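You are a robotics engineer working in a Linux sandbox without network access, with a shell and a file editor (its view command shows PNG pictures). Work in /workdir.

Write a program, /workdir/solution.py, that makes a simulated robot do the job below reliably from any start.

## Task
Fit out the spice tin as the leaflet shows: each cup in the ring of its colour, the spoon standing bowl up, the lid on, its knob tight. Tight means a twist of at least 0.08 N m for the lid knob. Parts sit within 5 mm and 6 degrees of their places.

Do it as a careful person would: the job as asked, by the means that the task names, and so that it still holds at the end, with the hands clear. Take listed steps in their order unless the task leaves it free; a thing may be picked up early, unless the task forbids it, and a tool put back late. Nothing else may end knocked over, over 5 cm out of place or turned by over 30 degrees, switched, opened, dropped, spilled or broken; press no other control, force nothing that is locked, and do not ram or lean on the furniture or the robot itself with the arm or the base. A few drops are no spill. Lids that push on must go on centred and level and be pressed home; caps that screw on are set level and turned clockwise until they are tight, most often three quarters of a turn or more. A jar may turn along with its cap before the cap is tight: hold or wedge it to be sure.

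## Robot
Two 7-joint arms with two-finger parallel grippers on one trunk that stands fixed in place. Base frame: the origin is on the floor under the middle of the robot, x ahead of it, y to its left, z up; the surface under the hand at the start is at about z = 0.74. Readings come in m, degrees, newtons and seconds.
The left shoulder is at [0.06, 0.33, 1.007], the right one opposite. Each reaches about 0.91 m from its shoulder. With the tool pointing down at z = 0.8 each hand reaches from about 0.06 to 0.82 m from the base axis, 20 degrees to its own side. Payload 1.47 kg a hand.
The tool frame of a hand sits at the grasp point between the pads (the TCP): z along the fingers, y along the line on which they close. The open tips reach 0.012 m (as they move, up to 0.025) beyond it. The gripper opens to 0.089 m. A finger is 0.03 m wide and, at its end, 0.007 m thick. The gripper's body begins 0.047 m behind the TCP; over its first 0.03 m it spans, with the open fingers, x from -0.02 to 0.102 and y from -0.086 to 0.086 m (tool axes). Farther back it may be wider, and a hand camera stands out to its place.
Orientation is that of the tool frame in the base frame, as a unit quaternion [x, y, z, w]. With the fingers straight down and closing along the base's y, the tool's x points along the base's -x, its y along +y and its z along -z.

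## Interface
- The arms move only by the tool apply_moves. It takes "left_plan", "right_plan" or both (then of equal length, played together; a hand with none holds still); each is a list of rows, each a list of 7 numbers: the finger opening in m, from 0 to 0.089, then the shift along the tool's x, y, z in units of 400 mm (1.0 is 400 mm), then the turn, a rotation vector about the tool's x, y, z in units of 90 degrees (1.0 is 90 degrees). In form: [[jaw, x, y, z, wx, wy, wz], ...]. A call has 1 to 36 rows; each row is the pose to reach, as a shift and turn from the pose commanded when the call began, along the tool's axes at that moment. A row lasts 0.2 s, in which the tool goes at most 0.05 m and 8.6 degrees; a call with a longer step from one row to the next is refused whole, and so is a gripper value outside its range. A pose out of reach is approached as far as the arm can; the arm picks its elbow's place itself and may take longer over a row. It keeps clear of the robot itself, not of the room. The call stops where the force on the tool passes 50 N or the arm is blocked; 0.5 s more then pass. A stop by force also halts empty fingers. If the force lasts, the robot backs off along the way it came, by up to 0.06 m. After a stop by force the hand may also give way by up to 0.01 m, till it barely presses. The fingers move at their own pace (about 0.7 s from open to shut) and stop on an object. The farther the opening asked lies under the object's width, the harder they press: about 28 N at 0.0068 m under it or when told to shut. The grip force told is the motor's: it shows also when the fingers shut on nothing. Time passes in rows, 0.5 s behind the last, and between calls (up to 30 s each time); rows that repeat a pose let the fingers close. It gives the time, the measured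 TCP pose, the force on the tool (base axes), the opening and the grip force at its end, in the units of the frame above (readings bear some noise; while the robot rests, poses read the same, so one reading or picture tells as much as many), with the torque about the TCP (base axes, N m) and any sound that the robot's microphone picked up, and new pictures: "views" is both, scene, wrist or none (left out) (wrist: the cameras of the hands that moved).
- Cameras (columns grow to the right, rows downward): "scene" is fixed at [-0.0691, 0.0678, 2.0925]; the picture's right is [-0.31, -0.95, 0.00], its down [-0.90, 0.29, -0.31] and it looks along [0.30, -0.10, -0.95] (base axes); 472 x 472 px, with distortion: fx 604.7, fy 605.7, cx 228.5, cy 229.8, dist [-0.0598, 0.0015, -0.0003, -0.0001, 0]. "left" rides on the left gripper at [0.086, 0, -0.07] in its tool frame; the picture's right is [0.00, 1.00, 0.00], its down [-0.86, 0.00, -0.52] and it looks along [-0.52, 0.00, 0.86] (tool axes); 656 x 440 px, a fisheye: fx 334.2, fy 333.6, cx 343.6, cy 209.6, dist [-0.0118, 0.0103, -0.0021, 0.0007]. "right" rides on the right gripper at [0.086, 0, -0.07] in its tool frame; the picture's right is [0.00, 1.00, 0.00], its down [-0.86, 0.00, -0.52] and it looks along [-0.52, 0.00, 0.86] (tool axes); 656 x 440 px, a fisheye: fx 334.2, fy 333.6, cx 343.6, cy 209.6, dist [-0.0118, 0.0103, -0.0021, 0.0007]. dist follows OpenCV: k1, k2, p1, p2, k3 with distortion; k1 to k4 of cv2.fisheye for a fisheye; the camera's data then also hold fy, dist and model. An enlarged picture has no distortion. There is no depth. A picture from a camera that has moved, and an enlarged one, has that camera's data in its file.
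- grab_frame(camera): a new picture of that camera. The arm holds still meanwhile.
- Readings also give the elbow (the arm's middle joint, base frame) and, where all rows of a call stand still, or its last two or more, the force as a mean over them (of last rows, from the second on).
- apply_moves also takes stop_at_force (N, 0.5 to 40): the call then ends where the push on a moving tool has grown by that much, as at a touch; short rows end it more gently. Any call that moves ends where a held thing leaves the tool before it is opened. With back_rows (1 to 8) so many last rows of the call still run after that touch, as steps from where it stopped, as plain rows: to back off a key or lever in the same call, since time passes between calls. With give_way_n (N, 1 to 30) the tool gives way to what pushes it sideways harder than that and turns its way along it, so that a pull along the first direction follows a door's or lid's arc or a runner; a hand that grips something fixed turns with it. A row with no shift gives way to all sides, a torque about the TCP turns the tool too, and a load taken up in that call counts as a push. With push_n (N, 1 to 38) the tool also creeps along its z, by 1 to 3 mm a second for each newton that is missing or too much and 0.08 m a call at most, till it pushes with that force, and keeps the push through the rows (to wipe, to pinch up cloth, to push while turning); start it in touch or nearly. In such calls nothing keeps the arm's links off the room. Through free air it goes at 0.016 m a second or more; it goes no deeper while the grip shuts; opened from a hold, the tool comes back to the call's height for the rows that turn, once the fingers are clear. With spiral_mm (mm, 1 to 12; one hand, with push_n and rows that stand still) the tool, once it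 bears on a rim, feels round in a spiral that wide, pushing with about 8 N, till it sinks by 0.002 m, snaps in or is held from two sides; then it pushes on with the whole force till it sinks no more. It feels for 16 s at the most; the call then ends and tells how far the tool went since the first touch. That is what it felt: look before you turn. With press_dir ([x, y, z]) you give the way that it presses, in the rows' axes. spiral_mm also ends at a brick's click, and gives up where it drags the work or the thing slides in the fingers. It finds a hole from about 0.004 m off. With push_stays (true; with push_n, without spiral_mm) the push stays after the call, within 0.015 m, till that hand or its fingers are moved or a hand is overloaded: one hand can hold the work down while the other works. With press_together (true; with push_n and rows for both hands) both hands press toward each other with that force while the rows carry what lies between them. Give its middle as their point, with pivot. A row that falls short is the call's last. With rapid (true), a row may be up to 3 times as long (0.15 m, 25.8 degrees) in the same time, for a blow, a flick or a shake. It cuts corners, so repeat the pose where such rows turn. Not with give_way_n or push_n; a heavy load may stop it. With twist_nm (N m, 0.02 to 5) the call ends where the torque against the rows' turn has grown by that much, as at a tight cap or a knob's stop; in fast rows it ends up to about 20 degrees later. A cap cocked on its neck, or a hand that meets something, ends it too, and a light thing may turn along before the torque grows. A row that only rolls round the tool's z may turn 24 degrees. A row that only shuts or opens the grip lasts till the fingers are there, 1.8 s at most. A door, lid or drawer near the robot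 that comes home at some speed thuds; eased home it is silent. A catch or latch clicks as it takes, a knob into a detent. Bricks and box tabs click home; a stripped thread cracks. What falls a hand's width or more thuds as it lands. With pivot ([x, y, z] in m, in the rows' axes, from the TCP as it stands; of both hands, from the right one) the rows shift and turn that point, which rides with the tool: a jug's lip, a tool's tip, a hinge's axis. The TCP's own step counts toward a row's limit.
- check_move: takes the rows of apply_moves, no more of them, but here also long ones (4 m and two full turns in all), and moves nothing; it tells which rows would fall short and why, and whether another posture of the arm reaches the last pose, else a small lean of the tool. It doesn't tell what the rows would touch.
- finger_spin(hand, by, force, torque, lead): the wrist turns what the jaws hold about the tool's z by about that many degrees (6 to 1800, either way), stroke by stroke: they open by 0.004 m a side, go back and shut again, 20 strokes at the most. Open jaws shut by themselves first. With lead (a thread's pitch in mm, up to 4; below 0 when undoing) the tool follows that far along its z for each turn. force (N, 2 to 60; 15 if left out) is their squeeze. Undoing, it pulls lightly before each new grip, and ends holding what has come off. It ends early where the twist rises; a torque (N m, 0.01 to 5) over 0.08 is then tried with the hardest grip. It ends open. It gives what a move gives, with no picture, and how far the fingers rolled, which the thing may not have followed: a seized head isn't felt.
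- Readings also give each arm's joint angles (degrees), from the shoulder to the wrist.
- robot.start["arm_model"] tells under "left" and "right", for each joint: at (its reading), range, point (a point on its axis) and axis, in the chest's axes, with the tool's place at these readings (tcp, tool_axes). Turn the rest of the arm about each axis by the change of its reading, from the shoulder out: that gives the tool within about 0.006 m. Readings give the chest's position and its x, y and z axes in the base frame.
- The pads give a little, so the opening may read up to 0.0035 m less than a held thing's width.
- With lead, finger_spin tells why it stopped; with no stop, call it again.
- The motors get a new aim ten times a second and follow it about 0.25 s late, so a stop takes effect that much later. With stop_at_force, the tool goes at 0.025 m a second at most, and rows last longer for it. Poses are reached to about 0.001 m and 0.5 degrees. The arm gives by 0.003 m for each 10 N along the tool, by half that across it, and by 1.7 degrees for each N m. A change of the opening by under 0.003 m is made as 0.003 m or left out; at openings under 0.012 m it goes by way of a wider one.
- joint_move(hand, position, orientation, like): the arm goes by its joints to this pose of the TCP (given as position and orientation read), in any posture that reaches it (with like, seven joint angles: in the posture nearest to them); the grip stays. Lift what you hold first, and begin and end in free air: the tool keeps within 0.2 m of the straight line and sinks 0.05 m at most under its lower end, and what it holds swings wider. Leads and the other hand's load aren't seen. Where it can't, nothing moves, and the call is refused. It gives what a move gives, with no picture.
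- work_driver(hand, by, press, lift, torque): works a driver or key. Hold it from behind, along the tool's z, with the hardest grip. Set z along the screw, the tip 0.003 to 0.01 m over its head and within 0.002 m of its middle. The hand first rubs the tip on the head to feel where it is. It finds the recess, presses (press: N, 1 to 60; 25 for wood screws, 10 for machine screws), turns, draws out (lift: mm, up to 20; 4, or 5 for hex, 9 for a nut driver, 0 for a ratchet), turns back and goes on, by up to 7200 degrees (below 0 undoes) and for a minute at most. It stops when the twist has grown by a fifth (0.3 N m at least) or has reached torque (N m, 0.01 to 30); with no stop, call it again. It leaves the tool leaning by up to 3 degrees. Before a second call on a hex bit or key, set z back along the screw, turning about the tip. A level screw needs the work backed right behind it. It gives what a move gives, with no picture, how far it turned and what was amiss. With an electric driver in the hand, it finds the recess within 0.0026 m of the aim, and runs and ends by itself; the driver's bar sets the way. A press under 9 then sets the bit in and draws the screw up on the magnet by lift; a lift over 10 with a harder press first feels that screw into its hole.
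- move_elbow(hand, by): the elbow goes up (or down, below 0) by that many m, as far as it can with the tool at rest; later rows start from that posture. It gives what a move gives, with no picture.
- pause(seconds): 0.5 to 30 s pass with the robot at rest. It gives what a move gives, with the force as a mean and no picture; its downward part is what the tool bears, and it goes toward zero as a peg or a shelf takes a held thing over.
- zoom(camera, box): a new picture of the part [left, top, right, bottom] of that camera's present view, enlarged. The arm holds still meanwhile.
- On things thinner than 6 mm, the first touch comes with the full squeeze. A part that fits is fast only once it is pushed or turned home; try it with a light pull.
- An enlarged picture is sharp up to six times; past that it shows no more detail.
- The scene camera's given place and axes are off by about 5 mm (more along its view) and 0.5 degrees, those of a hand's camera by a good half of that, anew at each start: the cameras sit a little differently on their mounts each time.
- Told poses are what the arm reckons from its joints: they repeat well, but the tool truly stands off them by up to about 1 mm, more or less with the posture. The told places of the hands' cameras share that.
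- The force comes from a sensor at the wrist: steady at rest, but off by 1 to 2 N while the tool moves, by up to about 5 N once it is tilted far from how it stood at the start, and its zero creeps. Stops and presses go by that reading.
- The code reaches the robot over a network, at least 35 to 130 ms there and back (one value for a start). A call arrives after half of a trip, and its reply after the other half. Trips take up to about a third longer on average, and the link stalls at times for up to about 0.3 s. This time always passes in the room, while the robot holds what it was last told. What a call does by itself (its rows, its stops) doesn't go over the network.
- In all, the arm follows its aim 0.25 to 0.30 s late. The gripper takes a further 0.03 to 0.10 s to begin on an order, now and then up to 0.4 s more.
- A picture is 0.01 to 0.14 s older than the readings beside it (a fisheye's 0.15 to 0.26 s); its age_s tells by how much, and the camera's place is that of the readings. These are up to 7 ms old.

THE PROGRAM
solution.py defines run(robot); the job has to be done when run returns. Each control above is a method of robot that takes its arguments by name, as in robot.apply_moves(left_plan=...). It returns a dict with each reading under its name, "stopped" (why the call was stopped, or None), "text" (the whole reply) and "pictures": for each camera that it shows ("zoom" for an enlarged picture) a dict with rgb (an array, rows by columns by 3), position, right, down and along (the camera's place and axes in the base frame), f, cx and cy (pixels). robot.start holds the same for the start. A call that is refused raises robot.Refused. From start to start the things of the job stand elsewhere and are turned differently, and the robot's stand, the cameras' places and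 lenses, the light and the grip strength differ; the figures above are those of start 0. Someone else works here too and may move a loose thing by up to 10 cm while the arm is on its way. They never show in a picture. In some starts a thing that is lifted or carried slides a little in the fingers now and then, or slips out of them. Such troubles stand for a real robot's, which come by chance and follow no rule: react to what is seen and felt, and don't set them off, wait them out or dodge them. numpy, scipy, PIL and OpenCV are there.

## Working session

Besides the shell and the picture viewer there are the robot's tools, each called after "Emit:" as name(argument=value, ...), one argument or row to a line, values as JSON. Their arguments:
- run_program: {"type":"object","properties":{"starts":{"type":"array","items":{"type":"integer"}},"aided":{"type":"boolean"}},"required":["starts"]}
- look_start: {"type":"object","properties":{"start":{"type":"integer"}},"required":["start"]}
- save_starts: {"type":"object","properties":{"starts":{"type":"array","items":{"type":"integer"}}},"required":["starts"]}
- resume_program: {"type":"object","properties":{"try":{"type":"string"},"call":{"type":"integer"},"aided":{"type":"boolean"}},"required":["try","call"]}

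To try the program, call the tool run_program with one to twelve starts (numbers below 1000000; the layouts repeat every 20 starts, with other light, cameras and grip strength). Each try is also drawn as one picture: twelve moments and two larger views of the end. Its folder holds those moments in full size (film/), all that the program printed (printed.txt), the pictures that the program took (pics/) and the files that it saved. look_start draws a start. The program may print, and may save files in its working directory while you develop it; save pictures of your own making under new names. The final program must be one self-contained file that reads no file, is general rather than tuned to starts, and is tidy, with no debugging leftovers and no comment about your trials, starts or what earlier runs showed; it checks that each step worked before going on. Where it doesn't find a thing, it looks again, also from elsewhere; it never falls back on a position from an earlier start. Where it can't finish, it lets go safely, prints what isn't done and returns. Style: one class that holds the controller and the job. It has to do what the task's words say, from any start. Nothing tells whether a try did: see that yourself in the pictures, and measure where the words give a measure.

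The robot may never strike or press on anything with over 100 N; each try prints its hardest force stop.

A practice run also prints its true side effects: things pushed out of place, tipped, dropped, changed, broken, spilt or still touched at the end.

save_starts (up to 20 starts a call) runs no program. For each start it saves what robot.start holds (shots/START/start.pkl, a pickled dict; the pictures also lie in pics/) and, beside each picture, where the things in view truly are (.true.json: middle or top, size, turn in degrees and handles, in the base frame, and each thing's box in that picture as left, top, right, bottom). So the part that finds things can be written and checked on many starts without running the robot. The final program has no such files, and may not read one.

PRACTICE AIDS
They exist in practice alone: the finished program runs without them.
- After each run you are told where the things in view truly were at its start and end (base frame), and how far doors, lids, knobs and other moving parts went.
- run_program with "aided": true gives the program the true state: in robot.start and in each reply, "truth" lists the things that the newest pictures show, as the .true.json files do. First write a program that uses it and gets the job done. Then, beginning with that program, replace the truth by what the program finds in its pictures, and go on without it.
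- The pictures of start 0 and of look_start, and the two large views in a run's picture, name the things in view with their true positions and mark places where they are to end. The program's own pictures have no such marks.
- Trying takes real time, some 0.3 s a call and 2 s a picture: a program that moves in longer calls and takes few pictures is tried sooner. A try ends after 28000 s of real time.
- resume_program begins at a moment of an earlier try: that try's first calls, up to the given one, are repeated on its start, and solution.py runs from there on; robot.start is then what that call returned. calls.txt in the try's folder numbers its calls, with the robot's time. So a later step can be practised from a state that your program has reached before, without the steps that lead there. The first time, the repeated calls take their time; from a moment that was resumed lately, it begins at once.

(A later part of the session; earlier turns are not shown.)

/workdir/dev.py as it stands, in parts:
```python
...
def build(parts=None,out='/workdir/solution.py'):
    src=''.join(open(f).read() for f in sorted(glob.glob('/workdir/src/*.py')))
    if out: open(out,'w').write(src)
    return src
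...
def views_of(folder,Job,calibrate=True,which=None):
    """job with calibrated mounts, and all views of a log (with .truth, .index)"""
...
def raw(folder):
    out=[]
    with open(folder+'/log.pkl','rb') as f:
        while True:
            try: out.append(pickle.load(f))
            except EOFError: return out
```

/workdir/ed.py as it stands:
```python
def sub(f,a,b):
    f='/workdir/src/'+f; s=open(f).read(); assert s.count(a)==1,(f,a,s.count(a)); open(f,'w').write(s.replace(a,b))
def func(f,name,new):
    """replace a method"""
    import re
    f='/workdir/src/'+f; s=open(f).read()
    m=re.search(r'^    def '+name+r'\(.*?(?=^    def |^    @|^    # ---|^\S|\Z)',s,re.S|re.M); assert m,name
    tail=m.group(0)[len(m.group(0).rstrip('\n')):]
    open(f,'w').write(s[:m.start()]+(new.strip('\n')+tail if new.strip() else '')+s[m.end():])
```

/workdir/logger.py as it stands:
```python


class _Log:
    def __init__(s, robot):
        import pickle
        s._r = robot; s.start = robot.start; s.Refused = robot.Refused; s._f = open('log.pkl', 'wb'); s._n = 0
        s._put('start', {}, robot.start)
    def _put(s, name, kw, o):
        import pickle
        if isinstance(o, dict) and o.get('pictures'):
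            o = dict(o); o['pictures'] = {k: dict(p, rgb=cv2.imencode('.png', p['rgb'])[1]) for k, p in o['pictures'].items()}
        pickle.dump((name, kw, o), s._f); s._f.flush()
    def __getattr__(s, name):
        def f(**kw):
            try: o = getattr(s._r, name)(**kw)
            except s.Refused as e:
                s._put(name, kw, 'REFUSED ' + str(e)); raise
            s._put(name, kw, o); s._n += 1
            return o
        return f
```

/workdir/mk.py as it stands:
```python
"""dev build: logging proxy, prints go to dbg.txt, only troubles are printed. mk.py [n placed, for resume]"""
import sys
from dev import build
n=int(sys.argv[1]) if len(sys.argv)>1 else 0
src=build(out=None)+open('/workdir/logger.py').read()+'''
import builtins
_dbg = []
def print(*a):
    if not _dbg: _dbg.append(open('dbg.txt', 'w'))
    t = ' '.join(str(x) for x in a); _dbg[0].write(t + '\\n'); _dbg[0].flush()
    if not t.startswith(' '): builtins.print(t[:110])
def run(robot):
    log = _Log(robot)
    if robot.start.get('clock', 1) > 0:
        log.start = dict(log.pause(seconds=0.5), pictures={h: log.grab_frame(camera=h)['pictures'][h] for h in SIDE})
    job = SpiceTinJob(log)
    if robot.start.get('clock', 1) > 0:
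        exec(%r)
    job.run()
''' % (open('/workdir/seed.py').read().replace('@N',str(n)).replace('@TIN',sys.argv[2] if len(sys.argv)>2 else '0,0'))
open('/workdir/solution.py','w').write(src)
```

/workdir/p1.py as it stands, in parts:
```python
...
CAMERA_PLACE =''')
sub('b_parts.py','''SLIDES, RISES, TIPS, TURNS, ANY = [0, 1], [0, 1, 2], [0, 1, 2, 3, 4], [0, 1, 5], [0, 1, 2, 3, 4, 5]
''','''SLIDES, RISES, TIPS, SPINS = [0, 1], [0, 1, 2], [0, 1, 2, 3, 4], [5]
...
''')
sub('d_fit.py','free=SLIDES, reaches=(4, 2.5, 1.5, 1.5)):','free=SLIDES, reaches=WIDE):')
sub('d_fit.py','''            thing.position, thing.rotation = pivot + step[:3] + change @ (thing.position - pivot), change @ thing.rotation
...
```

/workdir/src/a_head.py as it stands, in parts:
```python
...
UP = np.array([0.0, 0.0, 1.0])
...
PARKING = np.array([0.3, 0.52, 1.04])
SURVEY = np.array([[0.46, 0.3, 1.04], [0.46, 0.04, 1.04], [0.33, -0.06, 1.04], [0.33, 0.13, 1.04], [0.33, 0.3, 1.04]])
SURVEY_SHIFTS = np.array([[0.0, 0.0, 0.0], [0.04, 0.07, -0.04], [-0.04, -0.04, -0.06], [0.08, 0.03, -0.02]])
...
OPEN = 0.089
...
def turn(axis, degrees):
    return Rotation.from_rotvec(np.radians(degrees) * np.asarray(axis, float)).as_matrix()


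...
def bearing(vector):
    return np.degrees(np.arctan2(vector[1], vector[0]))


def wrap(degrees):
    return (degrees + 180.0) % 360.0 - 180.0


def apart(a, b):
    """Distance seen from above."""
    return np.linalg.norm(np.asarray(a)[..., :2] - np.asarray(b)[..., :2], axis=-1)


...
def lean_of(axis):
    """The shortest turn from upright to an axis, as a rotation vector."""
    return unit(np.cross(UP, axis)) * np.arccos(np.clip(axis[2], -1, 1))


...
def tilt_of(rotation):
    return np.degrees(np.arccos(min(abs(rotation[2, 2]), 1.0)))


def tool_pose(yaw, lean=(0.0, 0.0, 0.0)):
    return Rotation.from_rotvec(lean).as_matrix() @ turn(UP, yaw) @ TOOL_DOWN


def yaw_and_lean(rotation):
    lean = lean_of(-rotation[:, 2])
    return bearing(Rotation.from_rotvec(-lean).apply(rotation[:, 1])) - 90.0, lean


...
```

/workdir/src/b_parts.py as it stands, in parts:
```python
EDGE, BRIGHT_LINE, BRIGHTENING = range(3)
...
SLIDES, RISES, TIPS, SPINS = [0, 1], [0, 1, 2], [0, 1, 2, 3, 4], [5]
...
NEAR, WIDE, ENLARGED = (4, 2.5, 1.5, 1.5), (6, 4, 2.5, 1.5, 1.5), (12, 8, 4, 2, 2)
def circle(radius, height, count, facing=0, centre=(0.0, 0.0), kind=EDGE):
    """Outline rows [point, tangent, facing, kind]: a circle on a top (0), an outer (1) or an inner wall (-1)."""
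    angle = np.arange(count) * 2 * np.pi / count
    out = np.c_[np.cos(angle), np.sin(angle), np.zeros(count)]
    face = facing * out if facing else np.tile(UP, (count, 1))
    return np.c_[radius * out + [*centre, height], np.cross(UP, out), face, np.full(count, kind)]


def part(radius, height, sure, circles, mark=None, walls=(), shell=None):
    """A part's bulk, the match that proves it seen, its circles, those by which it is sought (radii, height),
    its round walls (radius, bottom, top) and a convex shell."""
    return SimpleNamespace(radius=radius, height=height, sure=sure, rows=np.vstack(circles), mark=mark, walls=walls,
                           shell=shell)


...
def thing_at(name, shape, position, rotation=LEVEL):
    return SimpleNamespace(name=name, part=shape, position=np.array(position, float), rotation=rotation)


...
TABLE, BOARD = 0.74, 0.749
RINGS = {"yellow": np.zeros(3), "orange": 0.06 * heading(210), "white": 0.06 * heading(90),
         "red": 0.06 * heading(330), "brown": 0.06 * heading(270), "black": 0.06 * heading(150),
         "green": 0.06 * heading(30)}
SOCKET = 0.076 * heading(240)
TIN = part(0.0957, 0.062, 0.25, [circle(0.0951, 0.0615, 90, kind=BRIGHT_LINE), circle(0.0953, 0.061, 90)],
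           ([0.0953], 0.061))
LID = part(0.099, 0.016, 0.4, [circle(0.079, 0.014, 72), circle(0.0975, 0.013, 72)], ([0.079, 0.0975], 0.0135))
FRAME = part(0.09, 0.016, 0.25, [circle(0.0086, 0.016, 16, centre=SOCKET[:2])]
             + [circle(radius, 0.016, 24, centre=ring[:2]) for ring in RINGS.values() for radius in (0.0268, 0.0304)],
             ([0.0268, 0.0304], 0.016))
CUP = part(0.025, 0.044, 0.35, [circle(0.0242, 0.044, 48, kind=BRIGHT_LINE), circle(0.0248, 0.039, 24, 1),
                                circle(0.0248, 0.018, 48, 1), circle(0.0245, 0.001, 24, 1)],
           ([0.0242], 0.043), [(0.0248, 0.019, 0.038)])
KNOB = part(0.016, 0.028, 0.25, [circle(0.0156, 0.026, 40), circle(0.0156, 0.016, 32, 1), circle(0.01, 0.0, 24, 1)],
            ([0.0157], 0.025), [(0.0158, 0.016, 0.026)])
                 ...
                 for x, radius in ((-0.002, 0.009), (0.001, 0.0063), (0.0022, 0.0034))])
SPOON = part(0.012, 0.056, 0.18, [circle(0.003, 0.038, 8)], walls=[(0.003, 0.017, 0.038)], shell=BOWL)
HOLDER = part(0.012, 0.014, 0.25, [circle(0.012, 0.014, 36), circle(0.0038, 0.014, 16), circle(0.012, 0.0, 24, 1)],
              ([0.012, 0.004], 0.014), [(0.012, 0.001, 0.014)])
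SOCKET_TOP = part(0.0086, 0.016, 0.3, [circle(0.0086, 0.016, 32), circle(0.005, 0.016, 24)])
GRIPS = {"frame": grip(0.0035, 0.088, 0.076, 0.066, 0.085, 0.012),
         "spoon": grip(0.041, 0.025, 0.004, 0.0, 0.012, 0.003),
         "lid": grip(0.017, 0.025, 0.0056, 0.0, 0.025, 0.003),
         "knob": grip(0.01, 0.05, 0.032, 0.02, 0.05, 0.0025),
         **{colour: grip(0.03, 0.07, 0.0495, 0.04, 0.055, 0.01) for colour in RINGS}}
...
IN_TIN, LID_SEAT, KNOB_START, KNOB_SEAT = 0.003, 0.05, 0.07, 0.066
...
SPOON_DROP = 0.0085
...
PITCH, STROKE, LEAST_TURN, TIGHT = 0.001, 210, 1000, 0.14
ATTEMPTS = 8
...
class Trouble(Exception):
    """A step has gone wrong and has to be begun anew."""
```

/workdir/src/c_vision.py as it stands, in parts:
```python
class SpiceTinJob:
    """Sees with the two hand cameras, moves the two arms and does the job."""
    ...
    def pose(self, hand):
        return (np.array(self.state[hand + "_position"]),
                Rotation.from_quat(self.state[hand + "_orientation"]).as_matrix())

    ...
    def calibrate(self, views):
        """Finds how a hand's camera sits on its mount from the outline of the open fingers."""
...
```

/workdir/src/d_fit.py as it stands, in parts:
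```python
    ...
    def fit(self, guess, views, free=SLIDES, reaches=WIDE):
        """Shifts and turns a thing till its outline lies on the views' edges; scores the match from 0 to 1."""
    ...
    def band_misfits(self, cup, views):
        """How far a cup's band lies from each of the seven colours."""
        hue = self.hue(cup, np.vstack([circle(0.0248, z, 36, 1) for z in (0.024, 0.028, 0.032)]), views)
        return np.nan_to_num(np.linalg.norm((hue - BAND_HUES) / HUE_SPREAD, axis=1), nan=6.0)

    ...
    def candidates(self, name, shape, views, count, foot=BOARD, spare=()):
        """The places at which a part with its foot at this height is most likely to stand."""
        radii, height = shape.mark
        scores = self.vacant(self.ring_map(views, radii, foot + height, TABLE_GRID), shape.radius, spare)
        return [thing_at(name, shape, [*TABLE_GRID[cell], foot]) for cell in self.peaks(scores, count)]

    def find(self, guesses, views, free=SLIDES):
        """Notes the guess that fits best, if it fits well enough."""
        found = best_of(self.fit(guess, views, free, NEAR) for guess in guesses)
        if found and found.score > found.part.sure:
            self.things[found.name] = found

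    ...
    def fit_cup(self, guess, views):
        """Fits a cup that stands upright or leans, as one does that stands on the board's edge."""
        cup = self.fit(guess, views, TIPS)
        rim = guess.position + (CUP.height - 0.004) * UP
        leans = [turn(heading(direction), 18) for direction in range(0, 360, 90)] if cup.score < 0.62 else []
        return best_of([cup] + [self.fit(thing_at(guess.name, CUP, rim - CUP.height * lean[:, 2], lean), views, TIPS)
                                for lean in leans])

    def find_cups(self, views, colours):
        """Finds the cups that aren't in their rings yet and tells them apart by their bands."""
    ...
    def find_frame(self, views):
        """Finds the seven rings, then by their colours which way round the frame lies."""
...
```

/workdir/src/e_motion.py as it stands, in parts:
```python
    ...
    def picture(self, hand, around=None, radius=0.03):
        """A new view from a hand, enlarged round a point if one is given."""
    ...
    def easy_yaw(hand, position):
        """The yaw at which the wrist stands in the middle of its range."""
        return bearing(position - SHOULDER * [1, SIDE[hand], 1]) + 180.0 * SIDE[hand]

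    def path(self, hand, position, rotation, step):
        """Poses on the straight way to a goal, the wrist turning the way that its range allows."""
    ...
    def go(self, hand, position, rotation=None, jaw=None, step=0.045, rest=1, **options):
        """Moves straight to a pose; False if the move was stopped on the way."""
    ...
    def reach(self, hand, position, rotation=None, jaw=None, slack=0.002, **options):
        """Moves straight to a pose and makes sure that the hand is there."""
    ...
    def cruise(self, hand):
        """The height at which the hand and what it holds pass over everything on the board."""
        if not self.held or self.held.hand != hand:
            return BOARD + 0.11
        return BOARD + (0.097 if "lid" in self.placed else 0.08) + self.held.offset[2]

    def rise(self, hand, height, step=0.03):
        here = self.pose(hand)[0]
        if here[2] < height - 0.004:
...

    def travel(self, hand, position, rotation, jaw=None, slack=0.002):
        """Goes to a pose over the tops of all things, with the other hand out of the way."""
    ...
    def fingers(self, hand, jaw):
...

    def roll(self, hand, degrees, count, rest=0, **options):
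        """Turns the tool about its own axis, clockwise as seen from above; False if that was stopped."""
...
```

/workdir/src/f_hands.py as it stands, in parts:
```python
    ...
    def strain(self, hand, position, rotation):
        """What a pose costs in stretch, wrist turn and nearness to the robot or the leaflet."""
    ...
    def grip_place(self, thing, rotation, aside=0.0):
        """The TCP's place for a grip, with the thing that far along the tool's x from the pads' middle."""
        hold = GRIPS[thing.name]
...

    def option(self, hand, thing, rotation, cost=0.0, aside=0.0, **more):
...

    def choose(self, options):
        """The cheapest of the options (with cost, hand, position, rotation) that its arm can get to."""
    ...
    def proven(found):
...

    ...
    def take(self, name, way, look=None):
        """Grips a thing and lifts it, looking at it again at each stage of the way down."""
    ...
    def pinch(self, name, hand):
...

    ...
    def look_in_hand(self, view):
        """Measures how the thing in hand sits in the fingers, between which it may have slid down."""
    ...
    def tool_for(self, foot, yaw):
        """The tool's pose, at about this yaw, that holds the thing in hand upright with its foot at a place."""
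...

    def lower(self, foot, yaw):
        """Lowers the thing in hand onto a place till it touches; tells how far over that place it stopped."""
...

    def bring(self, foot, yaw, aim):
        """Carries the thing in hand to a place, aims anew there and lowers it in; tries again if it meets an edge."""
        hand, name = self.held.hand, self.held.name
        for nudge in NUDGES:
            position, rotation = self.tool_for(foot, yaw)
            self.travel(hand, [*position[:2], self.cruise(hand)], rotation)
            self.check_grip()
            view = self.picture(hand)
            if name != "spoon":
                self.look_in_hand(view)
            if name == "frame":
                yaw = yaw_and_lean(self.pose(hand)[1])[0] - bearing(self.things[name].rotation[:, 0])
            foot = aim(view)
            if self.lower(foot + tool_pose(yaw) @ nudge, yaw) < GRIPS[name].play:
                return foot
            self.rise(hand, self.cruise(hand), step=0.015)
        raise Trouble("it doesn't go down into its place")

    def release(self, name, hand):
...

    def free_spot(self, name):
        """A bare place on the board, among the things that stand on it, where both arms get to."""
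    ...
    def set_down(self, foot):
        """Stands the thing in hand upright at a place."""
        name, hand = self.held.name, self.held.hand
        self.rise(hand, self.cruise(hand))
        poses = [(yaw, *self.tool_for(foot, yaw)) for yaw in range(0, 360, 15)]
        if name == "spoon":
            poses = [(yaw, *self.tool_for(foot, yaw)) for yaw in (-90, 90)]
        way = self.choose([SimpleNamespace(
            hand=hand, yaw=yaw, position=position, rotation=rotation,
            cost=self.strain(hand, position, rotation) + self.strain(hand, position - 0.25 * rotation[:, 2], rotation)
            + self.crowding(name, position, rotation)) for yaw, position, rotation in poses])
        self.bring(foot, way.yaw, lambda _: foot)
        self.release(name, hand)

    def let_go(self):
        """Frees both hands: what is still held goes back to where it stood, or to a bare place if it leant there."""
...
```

```bash
cd /workdir && cat > src/g_job.py <<'EOF'

    # ------------------------------------------------------------------ taking stock

    def survey(self):
        """Looks over the whole table with both hands, each time from other places, and takes stock."""
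        places = SURVEY + SURVEY_SHIFTS[self.surveys % len(SURVEY_SHIFTS)]
        self.surveys += 1
        for hand in SIDE if self.surveys == 1 else ():
            here = self.pose(hand)[0]
            self.rise(hand, self.cruise(hand))
            self.reach(hand, [min(here[0], 0.45), here[1], max(here[2], PARKING[2])], slack=0.02, rest=0)
        views = []
        for hand in SIDE:
            own = []
            for place in places * [1, SIDE[hand], 1]:
                self.travel(hand, place, tool_pose(90 * SIDE[hand]), OPEN, 0.02)
                own.append(self.picture(hand))
            if hand not in self.calibrated and self.calibrate(own) > 0.6:
                self.calibrated.add(hand)
            views += own
        self.things = {name: thing for name, thing in self.things.items() if name in ("tin", "holder", *self.placed)}
        self.find_tin(views)
        self.find_loose_parts(views)
        standing = [thing.position[:2] for thing in self.things.values() if abs(thing.position[2] - BOARD) < 0.004]
        if self.board is None and len(standing) > 5:
            self.board = Delaunay(standing)

    def find_tin(self, views):
        """Finds the tin and its lid; what has been put into the tin goes with it."""
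        self.find(self.candidates("tin", TIN, views, 3, spare=self.things), views)
        tin = self.need("tin")
        lids = [] if "lid" in self.placed else self.candidates("lid", LID, views, 3)
        if "spoon" in self.placed:
            lids += self.candidates("lid", LID, views, 2, BOARD + LID_SEAT, self.things)
        self.find(lids, views, TIPS)
        if "lid" in self.things and self.things["lid"].position[2] > BOARD + LID_SEAT / 2:
            if self.lid_is_on():
                tin.position[:2] = self.things["lid"].position[:2]
        elif "frame" in self.placed:
            self.things["frame"].position = tin.position + IN_TIN * UP
            self.follow_frame(views)

    def find_loose_parts(self, views):
        if "frame" not in self.placed:
            self.find_frame(views)
        if "green" not in self.placed:
            self.find_cups(views, [colour for colour in RINGS if colour not in self.placed])
        knobs = self.candidates("knob", KNOB, views, 6) + self.candidates("knob", KNOB, views, 2, TABLE)
        if "lid" in self.placed:
            knobs += [thing_at("knob", KNOB, [*self.things["lid"].position[:2], BOARD + height])
                      for height in (KNOB_START, KNOB_SEAT)]
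        self.find(knobs, views)
        holders = [self.things["holder"]] if "holder" in self.things else []
        self.find(holders + self.candidates("holder", HOLDER, views, 15), views)
        if "holder" in self.things and "spoon" not in self.placed:
            spoon = thing_at("spoon", SPOON, self.things["holder"].position)
            if self.fit(spoon, views, SLIDES, NEAR).score > 0.15:
                self.things["spoon"] = spoon

    def need(self, *names):
        for name in names:
            if name not in self.things:
                raise Trouble(f"{name} is not found")
        return self.things[names[0]]

    def confirm(self, thing, view, free=SLIDES, reaches=WIDE):
        """Fits a thing where it is believed to be."""
        return self.proven(self.fit(thing, [view], free, reaches))

    def follow_frame(self, views):
        """Measures the frame in the tin anew, with the cups that stand in it."""
        cups = [colour for colour in RINGS if colour in self.placed]
        frame = self.things["frame"]
        rims = [circle(0.0242, CUP.height, 32, centre=RINGS[colour][:2], kind=BRIGHT_LINE) for colour in cups]
        filled = part(FRAME.radius, FRAME.height, FRAME.sure, [FRAME.rows, *rims])
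        found = self.proven(self.fit(thing_at("frame", filled, frame.position, frame.rotation), views, SLIDES + SPINS))
        frame.position, frame.rotation = found.position, found.rotation
        for colour in cups:
            self.things[colour].position = self.in_frame(RINGS[colour])
        return frame

    def in_frame(self, place):
        return self.things["frame"].position + self.things["frame"].rotation @ place

    @staticmethod
    def sits(thing, foot):
        """Whether a thing stands upright at its place."""
        return apart(thing.position, foot) < 0.0045 and abs(thing.position[2] - foot[2]) < 0.005 \
            and tilt_of(thing.rotation) < (6 if thing.part is CUP else 2.5)

    def lid_is_on(self):
        """Whether the lid lies level at the height that it has when it is pressed home."""
        lid = self.things["lid"]
        return self.sits(lid, [*lid.position[:2], BOARD + LID_SEAT])

    # ------------------------------------------------------------------ the job

    def put_frame(self):
        frame, tin = self.need("frame", "tin"), self.things["tin"]
        if not self.sits(frame, tin.position + IN_TIN * UP) or abs(bearing(frame.rotation[:, 0])) > 4:
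            way = self.choose([self.option(hand, frame, frame.rotation @ tool_pose(yaw), yaw=yaw,
                                           cost=self.strain(hand, tin.position, tool_pose(yaw)))
                               for hand in SIDE for yaw in range(0, 360, 60)])
            self.take("frame", way)

            def aim(view):
                self.things["tin"] = self.confirm(self.things["tin"], view)
                return self.things["tin"].position + IN_TIN * UP

            foot = self.bring(tin.position, way.yaw, aim)
            self.release("frame", way.hand)
            self.reach(way.hand, [*foot[:2], BOARD + 0.13], slack=0.006, rest=2)
            frame = self.confirm(thing_at("frame", FRAME, foot), self.picture(way.hand), TIPS + SPINS)
            if not self.sits(frame, foot) or abs(bearing(frame.rotation[:, 0])) > 4:
                raise Trouble("it doesn't lie flat in the tin")
        self.things["frame"] = thing_at("frame", FRAME, [*frame.position[:2], BOARD + IN_TIN],
                                        turn(UP, bearing(frame.rotation[:, 0])))

    def ways_to_cup(self, colour):
        """The grips on a cup, each with the yaw at which the fingers then fit between the ring's neighbours."""
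        cup, ring = self.things[colour], self.in_frame(RINGS[colour])
        outward = ring - self.things["frame"].position
        ends = ([(bearing(outward), 0.006), (bearing(-outward), -0.006)] if RINGS[colour].any()
                else [(yaw, 0.0) for yaw in range(0, 360, 30)])
        leaning = tilt_of(cup.rotation) > 7
        for hand in SIDE:
            cost, yaw, aside = min((self.strain(hand, ring, tool_pose(yaw)), yaw, aside) for yaw, aside in ends)
            relay = cost > 8
            cost = min(cost, 8) + 0.3 * self.parked(hand)
            for turned in range(0, 360, 15):
                matched = tool_pose(turned, lean_of(cup.rotation[:, 2]) * leaning)
                for pitch in (0, -10, 10, -20, 20) if leaning else (0,):
                    rotation = matched @ turn([0, 1, 0], pitch)
                    if pitch == 0 or tilt_of(rotation) < tilt_of(matched) - 0.8 * abs(pitch):
                        extra = 5 * bool(pitch) + abs(wrap(turned - yaw)) / 400
                        yield self.option(hand, cup, rotation, cost + extra, 0.0 if pitch else aside,
                                          yaw=yaw, relay=relay or bool(pitch))

    def put_cup(self, colour):
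        """Puts a cup into its ring; one that is gripped askew or by the far arm is first stood on a bare place."""
        if self.sits(self.need(colour), self.in_frame(RINGS[colour])):
            return
        for _ in range(3):
            way = self.choose(self.ways_to_cup(colour))
            hand = way.hand
            self.take(colour, way)
            if not way.relay and tilt_of(self.held.origin.rotation) > 3:
                self.reach(hand, self.pose(hand)[0], slack=0.01)
                self.look_in_hand(self.picture(hand))
            if not way.relay and tilt_of(self.held.rotation) < 6:
                break
            self.set_down(self.free_spot(colour))
        else:
            raise Trouble("it doesn't sit straight in the fingers")

        def aim(view):
            self.follow_frame([view])
            return self.in_frame(RINGS[colour])

        ring = self.bring(self.in_frame(RINGS[colour]), way.yaw, aim)
        self.release(colour, hand)
        self.reach(hand, [*self.pose(hand)[0][:2], BOARD + 0.13], jaw=GRIPS[colour].opening, slack=0.006, rest=2)
        self.things[colour] = self.confirm(thing_at(colour, CUP, ring), self.picture(hand))
        if not self.sits(self.things[colour], ring):
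            raise Trouble("it doesn't stand in its ring")

    def look_down(self, hand, point, yaw, radius):
        """An enlarged view of a point from almost straight above it."""
        rotation = tool_pose(yaw)
        self.travel(hand, [*(point - 0.06 * rotation[:, 0])[:2], BOARD + 0.12], rotation, OPEN, 0.004)
        return self.picture(hand, point, radius)

    def look_at_holder(self, name, hand):
        view = self.picture(hand, self.things["holder"].position + 0.03 * UP)
        self.things["holder"] = self.confirm(self.things["holder"], view, reaches=ENLARGED)
        return thing_at(name, SPOON, self.things["holder"].position)

    def put_spoon(self):
        socket, in_holder = self.in_frame(SOCKET), "spoon" in self.things
        spoon = self.things["spoon"] = thing_at("spoon", SPOON, self.need("holder").position)
        inward = self.things["frame"].position - socket
        way = self.choose([self.option(hand, spoon, tool_pose(yaw), self.strain(hand, socket, tool_pose(yaw)),
                                       -0.008 * np.sign(tool_pose(yaw)[:, 0] @ inward), yaw=yaw)
                           for hand in SIDE for yaw in (-90, 90)])
        hand, yaw = way.hand, way.yaw

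        def spoon_in_socket():
            view = self.look_down(hand, socket + 0.03 * UP, yaw, 0.04)
            found = self.fit(thing_at("spoon", SPOON, socket), [view], SLIDES, (8, 5, 3, 2, 2))
            return found.score > SPOON.sure and self.sits(found, socket)

        if in_holder or not spoon_in_socket():
            view = self.look_down(hand, socket + FRAME.height * UP, yaw, 0.03)
            socket = self.confirm(thing_at("socket", SOCKET_TOP, socket), view, reaches=ENLARGED).position
            frame = self.follow_frame([self.picture(hand)])
            place = (socket - frame.position) @ frame.rotation

            def aim(view):
                self.follow_frame([view])
                return self.in_frame(place)

            self.take("spoon", way, self.look_at_holder)
            socket = self.bring(socket, yaw, aim)
            self.release("spoon", hand)
            if not spoon_in_socket():
                raise Trouble("it doesn't stand in its socket")
        self.things["spoon"] = thing_at("spoon", SPOON, socket)

    def ways_round(self, thing, goal):
        """The grips on a round thing that is to go to a place, each with the best yaw there."""
        lean = lean_of(thing.rotation[:, 2]) * (tilt_of(thing.rotation) > 3)
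        for hand in SIDE:
            cost, yaw = min((self.strain(hand, goal, tool_pose(yaw)), yaw) for yaw in range(0, 360, 15))
            for turned in range(0, 360, 15):
                yield self.option(hand, thing, tool_pose(turned, lean), cost + abs(wrap(turned - yaw)) / 400, yaw=yaw)

    def put_lid(self):
        """Puts the lid on, carrying it by its stud, and presses it home."""
        lid, tin = self.need("lid"), self.things["tin"]
        if self.lid_is_on():
            return
        way = self.choose(self.ways_round(lid, tin.position))
        hand, rotation = way.hand, tool_pose(way.yaw)
        if apart(lid.position, tin.position) > TIN.radius:
            self.travel(hand, tin.position + 0.02 * rotation[:, 0] + 0.14 * UP, rotation, OPEN, 0.01)
            view = self.picture(hand)
            tin = self.things["tin"] = self.confirm(tin, view)
            self.follow_frame([view])
        from_frame = tin.position + LID_SEAT * UP - self.things["frame"].position
        self.take("lid", way)
        seat = self.bring(tin.position, way.yaw, lambda view: self.follow_frame([view]).position + from_frame)
        self.roll(hand, 0, 6, push_n=15)
        self.release("lid", hand)
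        self.reach(hand, seat + 0.02 * rotation[:, 0] + 0.11 * UP, jaw=OPEN, slack=0.01, rest=2)
        lid = self.things["lid"] = self.confirm(thing_at("lid", LID, seat), self.picture(hand), TIPS)
        if not self.lid_is_on():
            raise Trouble("it doesn't sit home on the tin")

    def put_knob(self):
        """Sets the knob on the lid's stud, unless it is there already, and screws it tight."""
        knob = self.need("knob")
        self.things["lid"] = thing_at("lid", LID, [*self.things["lid"].position[:2], BOARD + LID_SEAT])
        stud = self.things["lid"].position + (KNOB_START - LID_SEAT) * UP
        way = self.choose(self.ways_round(knob, stud))
        hand, yaw = way.hand, self.easy_yaw(way.hand, stud) + STROKE / 2

        def aim(view):
            self.things["lid"] = self.confirm(self.things["lid"], view)
            return np.r_[self.things["lid"].position[:2], stud[2]]

        if apart(knob.position, stud) < 0.005:
            self.travel(hand, [*stud[:2], BOARD + 0.15], tool_pose(yaw), GRIPS["knob"].opening)
            stud = np.r_[aim(self.picture(hand))[:2], BOARD + KNOB_SEAT + 0.002]
            self.go(hand, self.grip_place(thing_at("knob", KNOB, stud), tool_pose(yaw)), step=0.005, stop_at_force=4)
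            self.pinch("knob", hand)
        else:
            self.take("knob", way)
            stud, self.screwed = self.bring(stud, yaw, aim), 0.0
        self.held = None
        self.screw_on(hand, yaw)
        self.release("knob", hand)
        self.reach(hand, [*stud[:2], BOARD + 0.15], jaw=OPEN, slack=0.01, rest=2)
        seat = np.r_[stud[:2], BOARD + KNOB_SEAT]
        self.things["knob"] = self.confirm(thing_at("knob", KNOB, seat), self.picture(hand), RISES)

    def screw_on(self, hand, yaw):
        """Turns the knob down its stud, pushing so that the lid can't turn along, then tightens it."""
        start = self.pose(hand)[0] + self.screwed / 360 * PITCH * UP

        def rolled():
            return (yaw - yaw_and_lean(self.pose(hand)[1])[0] + 30) % 360 - 30

        for _ in range(14):
            self.roll(hand, 0, 3, push_n=10)
            free = self.roll(hand, STROKE, STROKE // 10, push_n=10, twist_nm=0.06)
            self.screwed += rolled()
            self.fingers(hand, 0.045)
            self.roll(hand, -rolled(), int(abs(rolled()) / 20) + 1)
            self.reach(hand, start - self.screwed / 360 * PITCH * UP, tool_pose(yaw))
            rest = self.state[hand + "_moment"][2]
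            self.pinch("knob", hand)
            if not free and self.screwed > LEAST_TURN and self.tighten(hand, rest):
                return
        raise Trouble("it doesn't get tight")

    def tighten(self, hand, rest):
        """Turns on in small steps till the wrist's twist, less its reading at rest, shows the knob tight."""
        self.roll(hand, 0, 4, push_n=14)
        for _ in range(20):
            self.roll(hand, 3, 2, 2, push_n=14)
            twist = self.state[hand + "_moment"][2] - rest
            if twist > TIGHT:
                break
        return twist > 0.8 * TIGHT

    def attempt(self, name, step):
        """Does a step; when it goes wrong, frees the hands, takes stock and begins it anew."""
        for count in range(ATTEMPTS):
            try:
                if count or not self.surveys:
                    self.let_go()
                    self.survey()
                step()
                return True
            except (Trouble, self.robot.Refused) as trouble:
                print(f"{name}: {trouble}")
        return False

    def withdraw(self):
        """Lets go of whatever is held and takes both hands clear of the table."""
        for step in (self.let_go, self.let_go, partial(self.park, "left"), partial(self.park, "right")):
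            try:
                step()
            except (Trouble, self.robot.Refused) as trouble:
                print(f"withdrawing: {trouble}")

    def run(self):
        steps = {"frame": self.put_frame, **{colour: partial(self.put_cup, colour) for colour in RINGS},
                 "spoon": self.put_spoon, "lid": self.put_lid, "knob": self.put_knob}
        for name, step in steps.items():
            if name not in self.placed:
                if not self.attempt(name, step):
                    break
                self.placed.append(name)
        self.withdraw()
        missing = [name for name in steps if name not in self.placed]
        print("Not done: " + ", ".join(missing) if missing else "The spice tin is fitted out.")


def run(robot):
    SpiceTinJob(robot).run()
EOF
python3 - <<'EOF'
import sys; sys.path.insert(0,'/workdir')
from ed import *
func('e_motion.py','park','''
    def parked(self, hand):
        return np.linalg.norm(self.pose(hand)[0] - PARKING * [1, SIDE[hand], 1]) < 0.05

    def park(self, hand):
        if not self.parked(hand):
            place = PARKING * [1, SIDE[hand], 1]
            self.rise(hand, self.cruise(hand))
            self.reach(hand, place, tool_pose(self.easy_yaw(hand, place) - 100 * SIDE[hand]), OPEN, 0.02, rest=0)
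''')
sub('f_hands.py','def bring(self, foot, yaw, aim):','def bring(self, foot, yaw, aim, play=0.0):')
sub('f_hands.py','''            if self.lower(foot + tool_pose(yaw) @ nudge, yaw) < GRIPS[name].play:
''','''            end = foot + tool_pose(yaw) @ nudge + SPOON_DROP * (name == "spoon") * UP
            if self.lower(end, yaw) < max(play, GRIPS[name].play):
''')
sub('f_hands.py','''        poses = [(yaw, *self.tool_for(foot, yaw)) for yaw in range(0, 360, 15)]
        if name == "spoon":
            poses = [(yaw, *self.tool_for(foot, yaw)) for yaw in (-90, 90)]
''','''        poses = [(yaw, *self.tool_for(foot, yaw)) for yaw in ((-90, 90) if name == "spoon" else range(0, 360, 15))]
''')
sub('f_hands.py','self.bring(foot, way.yaw, lambda _: foot)','self.bring(foot, way.yaw, lambda _: foot, 0.012 * (name != "spoon"))')
sub('b_parts.py','SPOON = part(0.012, 0.056, 0.18,','SPOON = part(0.012, 0.056, 0.2,')
EOF
```

```text
(no output)
```

```bash
cd /workdir && cat > t26.py <<'EOF'
"""replay later surveys of runs: t26.py run..."""
from dev import *
exec(build(out=None))
NAME={'turmeric cup':'yellow','masala cup':'orange','salt cup':'white','chilli cup':'red','clove cup':'brown','peppercorn cup':'black','cardamom cup':'green','cup frame':'frame','spice tin':'tin','spice tin lid':'lid','lid knob':'knob','spice spoon':'spoon'}
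ORDER=['frame',*RINGS,'spoon','lid','knob']
for run in sys.argv[1:]:
    run,_,back=run.partition(':')
    log=raw('runs/'+run); idx=[i for i,(n,k,o) in enumerate(log) if n=='grab_frame' and log[i-1][0]=='apply_moves' and log[i-1][2][k['camera']+'_position'][2]>.97]
    groups=[idx[a:a+10] for a in range(0,len(idx)-9,10)]
    keep=set(sum(groups[:3],[]))
    j,vs=views_of('runs/'+run,SpiceTinJob,which=lambda i:i in keep); known={}
    for g in groups[:3]:
        V=[v for v in vs if v.index in g]; T={}
        for n,k,o in log[:g[-1]+1]:
            if isinstance(o,dict): T.update({NAME[t['name']]:t for t in o.get('truth',[]) if t['name'] in NAME})
        tin=np.array(T['tin']['centre']); placed=[n for n in ORDER if apart(T[n]['centre'],tin)<.085]
        j.placed=placed[:len(placed)-int(back or 0)] if placed else []
        for n in j.placed: j.things[n]=thing_at(n,{'frame':FRAME,'spoon':SPOON,'lid':LID}.get(n,CUP),[*T[n]['centre'][:2],BOARD+(LID_SEAT if n=='lid' else IN_TIN)])
        j.things={n:t for n,t in j.things.items() if n in('tin','holder',*j.placed)}
        t0=time.time()
        try: j.find_tin(V); j.find_loose_parts(V)
        except Trouble as e: print('T',e)
        mid=lambda t:t.position+t.rotation[:,2]*t.part.height/2
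        print(run,g[0],len(j.placed),len(placed),f'{time.time()-t0:.0f}s',' '.join(f"{n}:{getattr(t,'score',0):.2f}/{apart(mid(t),T[n]['centre'])*1000:.0f}" for n,t in j.things.items() if n in T and (n not in j.placed or n=='frame')),'holder %.2f'%j.things['holder'].score,'MISSING',[n for n in T if n not in j.things])
EOF
(python3 t26.py 019_start215:1 019_start221:1 & python3 t26.py 019_start222 019_start213:1 & python3 t26.py 017_start203:1 017_start201:1 & python3 t26.py 017_start207:1 017_start208:1 & wait) 2>&1 | sort -s -k1,1; nproc
```

```text
017_start201 5 0 0 30s tin:0.59/0 lid:0.93/1 frame:0.59/2 brown:0.80/1 red:0.77/0 yellow:0.76/1 black:0.76/1 green:0.74/1 orange:0.69/0 white:0.69/2 knob:0.69/0 spoon:0.00/1 holder 0.55 MISSING []
017_start201 33 0 0 24s tin:0.57/1 lid:0.93/1 frame:0.64/1 brown:0.83/1 red:0.80/0 orange:0.77/0 green:0.77/1 yellow:0.75/0 black:0.75/1 white:0.64/1 knob:0.71/0 spoon:0.00/1 holder 0.53 MISSING []
017_start201 236 8 9 11s tin:0.56/1 frame:0.00/1 lid:0.88/1 knob:0.67/0 holder 0.57 MISSING ['spoon']
017_start203 5 0 0 37s tin:0.62/0 lid:0.89/0 frame:0.75/1 brown:0.81/1 red:0.81/1 black:0.81/0 orange:0.80/1 yellow:0.78/1 green:0.74/0 white:0.70/1 knob:0.68/1 spoon:0.00/1 holder 0.40 MISSING []
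017_start203 75 1 2 32s tin:0.63/1 frame:0.00/1 lid:0.91/1 black:0.80/0 red:0.80/1 orange:0.78/299 green:0.77/0 yellow:0.76/1 white:0.72/1 brown:0.45/125 knob:0.66/1 spoon:0.00/1 holder 0.39 MISSING []
017_start203 97 1 2 34s tin:0.61/1 frame:0.00/1 lid:0.91/0 green:0.82/0 black:0.81/1 orange:0.80/298 red:0.79/1 white:0.72/1 yellow:0.70/1 brown:0.44/124 knob:0.67/1 spoon:0.00/1 holder 0.44 MISSING []
017_start207 5 0 0 36s tin:0.65/1 lid:0.94/2 frame:0.67/1 orange:0.82/1 yellow:0.80/1 brown:0.78/0 green:0.78/1 red:0.78/1 black:0.74/0 white:0.70/0 knob:0.70/0 spoon:0.00/1 holder 0.50 MISSING []
017_start207 252 9 10 24s tin:0.00/3 frame:0.00/0 lid:0.68/1 knob:0.58/1 holder 0.64 MISSING []
017_start207 281 9 10 26s tin:0.00/3 frame:0.00/0 lid:0.72/1 knob:0.66/0 holder 0.63 MISSING []
017_start208 5 0 0 29s tin:0.64/1 lid:0.79/2 frame:0.70/1 red:0.85/1 black:0.84/1 brown:0.80/1 green:0.79/1 orange:0.78/1 yellow:0.76/1 white:0.74/1 knob:0.61/1 spoon:0.00/1 holder 0.43 MISSING []
017_start208 88 2 3 26s tin:0.63/1 frame:0.00/1 lid:0.87/0 red:0.86/1 black:0.84/1 green:0.81/0 brown:0.79/147 orange:0.76/148 white:0.72/1 knob:0.68/1 spoon:0.00/1 holder 0.44 MISSING []
017_start208 140 3 4 20s tin:0.64/1 frame:0.00/1 lid:0.85/0 red:0.83/1 black:0.82/1 green:0.73/0 brown:0.70/1 white:0.59/1 knob:0.66/1 spoon:0.00/0 holder 0.40 MISSING []
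019_start213 6 0 0 29s tin:0.72/0 lid:0.95/1 frame:0.69/0 yellow:0.82/1 black:0.81/1 red:0.80/1 brown:0.80/1 green:0.78/1 orange:0.77/1 white:0.62/1 knob:0.70/1 spoon:0.00/1 holder 0.44 MISSING []
019_start213 34 0 0 26s tin:0.66/0 lid:0.97/1 frame:0.67/0 yellow:0.84/1 red:0.81/1 orange:0.80/1 black:0.79/1 green:0.78/1 brown:0.78/1 white:0.61/0 knob:0.74/1 spoon:0.00/1 holder 0.44 MISSING []
019_start215 5 0 0 35s tin:0.53/1 lid:0.89/2 frame:0.65/1 green:0.80/2 brown:0.79/1 red:0.77/1 orange:0.74/1 yellow:0.72/1 black:0.72/1 white:0.61/1 knob:0.75/0 spoon:0.00/1 holder 0.48 MISSING []
019_start215 69 1 2 32s tin:0.56/1 frame:0.00/1 lid:0.86/3 brown:0.79/1 red:0.77/1 orange:0.77/1 green:0.77/2 black:0.73/0 white:0.64/0 yellow:0.56/1 knob:0.74/1 spoon:0.00/1 holder 0.52 MISSING []
019_start215 91 1 2 32s tin:0.55/1 frame:0.00/3 lid:0.87/3 orange:0.79/2 red:0.76/1 black:0.76/1 brown:0.76/2 green:0.75/1 white:0.65/1 yellow:0.55/3 knob:0.74/1 spoon:0.00/2 holder 0.46 MISSING []
019_start221 5 0 0 28s tin:0.60/1 lid:0.95/1 frame:0.60/1 black:0.83/1 orange:0.80/1 red:0.80/1 yellow:0.75/2 brown:0.75/1 green:0.75/0 white:0.58/1 knob:0.69/2 spoon:0.00/2 holder 0.44 MISSING []
019_start221 163 4 5 24s tin:0.63/1 frame:0.00/2 lid:0.95/1 black:0.83/1 brown:0.72/0 green:0.71/1 red:0.63/2 knob:0.63/1 spoon:0.00/2 holder 0.35 MISSING []
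019_start221 246 7 8 17s tin:0.60/1 frame:0.00/2 lid:0.92/2 green:0.67/1 knob:0.71/1 spoon:0.00/2 holder 0.37 MISSING []
019_start222 5 0 0 32s tin:0.61/1 lid:0.83/2 frame:0.61/1 yellow:0.70/2 black:0.68/3 green:0.65/3 red:0.65/1 brown:0.62/3 orange:0.61/2 white:0.59/2 knob:0.57/1 spoon:0.00/2 holder 0.34 MISSING []
019_start222 64 0 0 34s tin:0.58/1 lid:0.88/2 frame:0.35/4 black:0.74/2 red:0.71/1 yellow:0.67/2 brown:0.67/2 green:0.67/3 orange:0.65/2 white:0.62/1 knob:0.52/1 spoon:0.00/1 holder 0.36 MISSING []
019_start222 86 0 0 27s tin:0.59/1 lid:0.92/2 frame:0.34/4 yellow:0.74/2 brown:0.74/2 black:0.73/2 green:0.68/3 red:0.65/1 orange:0.62/1 white:0.61/1 knob:0.55/1 spoon:0.00/2 holder 0.43 MISSING []
2
```

```bash
cd /workdir && python3 - <<'EOF'
from ed import *
func('d_fit.py','find_cups','''
    def upright_cups(self, views, count):
        """The cups that stand on the board or in the tin and, if those are too few, on the table."""
        cups, fits = [], []
        spare = ["tin", "frame"] if "frame" in self.placed else []
        for foot in (BOARD, TABLE):
            clear = [cup for cup in cups if cup.score > 0.56]
            if len(clear) < count:
                fits += [self.fit_cup(guess, views) for guess in self.candidates("cup", CUP, views, count + 3, foot, spare)
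                         if all(apart(cup.position, guess.position) > 0.02 for cup in clear)]
                cups = []
                for cup in sorted(fits, key=lambda thing: -thing.score):
                    if cup.score > 0.42 and all(apart(cup.position, other.position) > 0.035 for other in cups):
                        cups.append(cup)
        return cups

    def find_cups(self, views, colours):
        """Tells the cups apart by their bands; one that is in the tin can only be the first that is due."""
        cups = self.upright_cups(views, len(colours))
        columns = [list(RINGS).index(colour) for colour in colours]
        costs = np.full((len(cups) + len(colours), len(colours)), 75.0)
        for row, cup in enumerate(cups):
            misfits = self.band_misfits(cup, views)[columns]
            if apart(cup.position, self.things["tin"].position) < TIN.radius:
                misfits[0] = 0.0
            costs[row] = misfits ** 2 + 100 * (misfits > 5.5) + 200 * (1 - cup.score) ** 2
        for row, column in zip(*linear_sum_assignment(costs)):
            if row < len(cups):
                cups[row].name = colours[column]
                self.things[colours[column]] = cups[row]
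''')
sub('d_fit.py','''                fits += [self.fit_cup(guess, views) for guess in self.candidates("cup", CUP, views, count + 3, foot, spare)
''','''                guesses = self.candidates("cup", CUP, views, count + 3, foot, spare)
                fits += [self.fit_cup(guess, views) for guess in guesses
''')
EOF
(python3 t26.py 017_start203:1 & python3 t26.py 017_start208:1 & wait) 2>&1 | sort -s -k1,1; python3 dry.py 104; python3 mk.py; cp -r src src_v3
```

```text
017_start203 5 0 0 16s tin:0.62/0 lid:0.89/0 frame:0.75/1 brown:0.81/1 red:0.81/1 black:0.81/0 orange:0.80/1 yellow:0.78/1 green:0.74/0 white:0.70/1 knob:0.68/1 spoon:0.00/1 holder 0.40 MISSING []
017_start203 75 1 2 16s tin:0.63/1 frame:0.00/1 lid:0.91/1 black:0.80/0 red:0.80/1 brown:0.78/0 green:0.77/0 yellow:0.76/1 white:0.72/1 knob:0.66/1 spoon:0.00/1 holder 0.39 MISSING ['orange']
017_start203 97 1 2 16s tin:0.61/1 frame:0.00/1 lid:0.91/0 green:0.82/0 black:0.81/1 brown:0.80/1 red:0.79/1 white:0.72/1 yellow:0.70/1 knob:0.67/1 spoon:0.00/1 holder 0.44 MISSING ['orange']
017_start208 5 0 0 16s tin:0.64/1 lid:0.79/2 frame:0.70/1 red:0.85/1 black:0.84/1 brown:0.80/1 green:0.79/1 orange:0.78/1 yellow:0.76/1 white:0.74/1 knob:0.61/1 spoon:0.00/1 holder 0.43 MISSING []
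017_start208 88 2 3 13s tin:0.63/1 frame:0.00/1 lid:0.87/0 red:0.86/1 black:0.84/1 green:0.81/0 orange:0.79/0 brown:0.76/1 white:0.72/1 knob:0.68/1 spoon:0.00/1 holder 0.44 MISSING []
017_start208 140 3 4 14s tin:0.64/1 frame:0.00/1 lid:0.85/0 red:0.83/1 black:0.82/1 green:0.73/0 brown:0.70/1 white:0.59/1 knob:0.66/1 spoon:0.00/0 holder 0.40 MISSING []
11.1s tin:0.68 lid:0.87 frame:0.74 orange:0.84 red:0.84 black:0.79 brown:0.79 green:0.78 yellow:0.78 white:0.64 knob:0.71 holder:0.39 spoon:0.00
The spice tin is fitted out. |
 104 436.7999999999995 229 72
```

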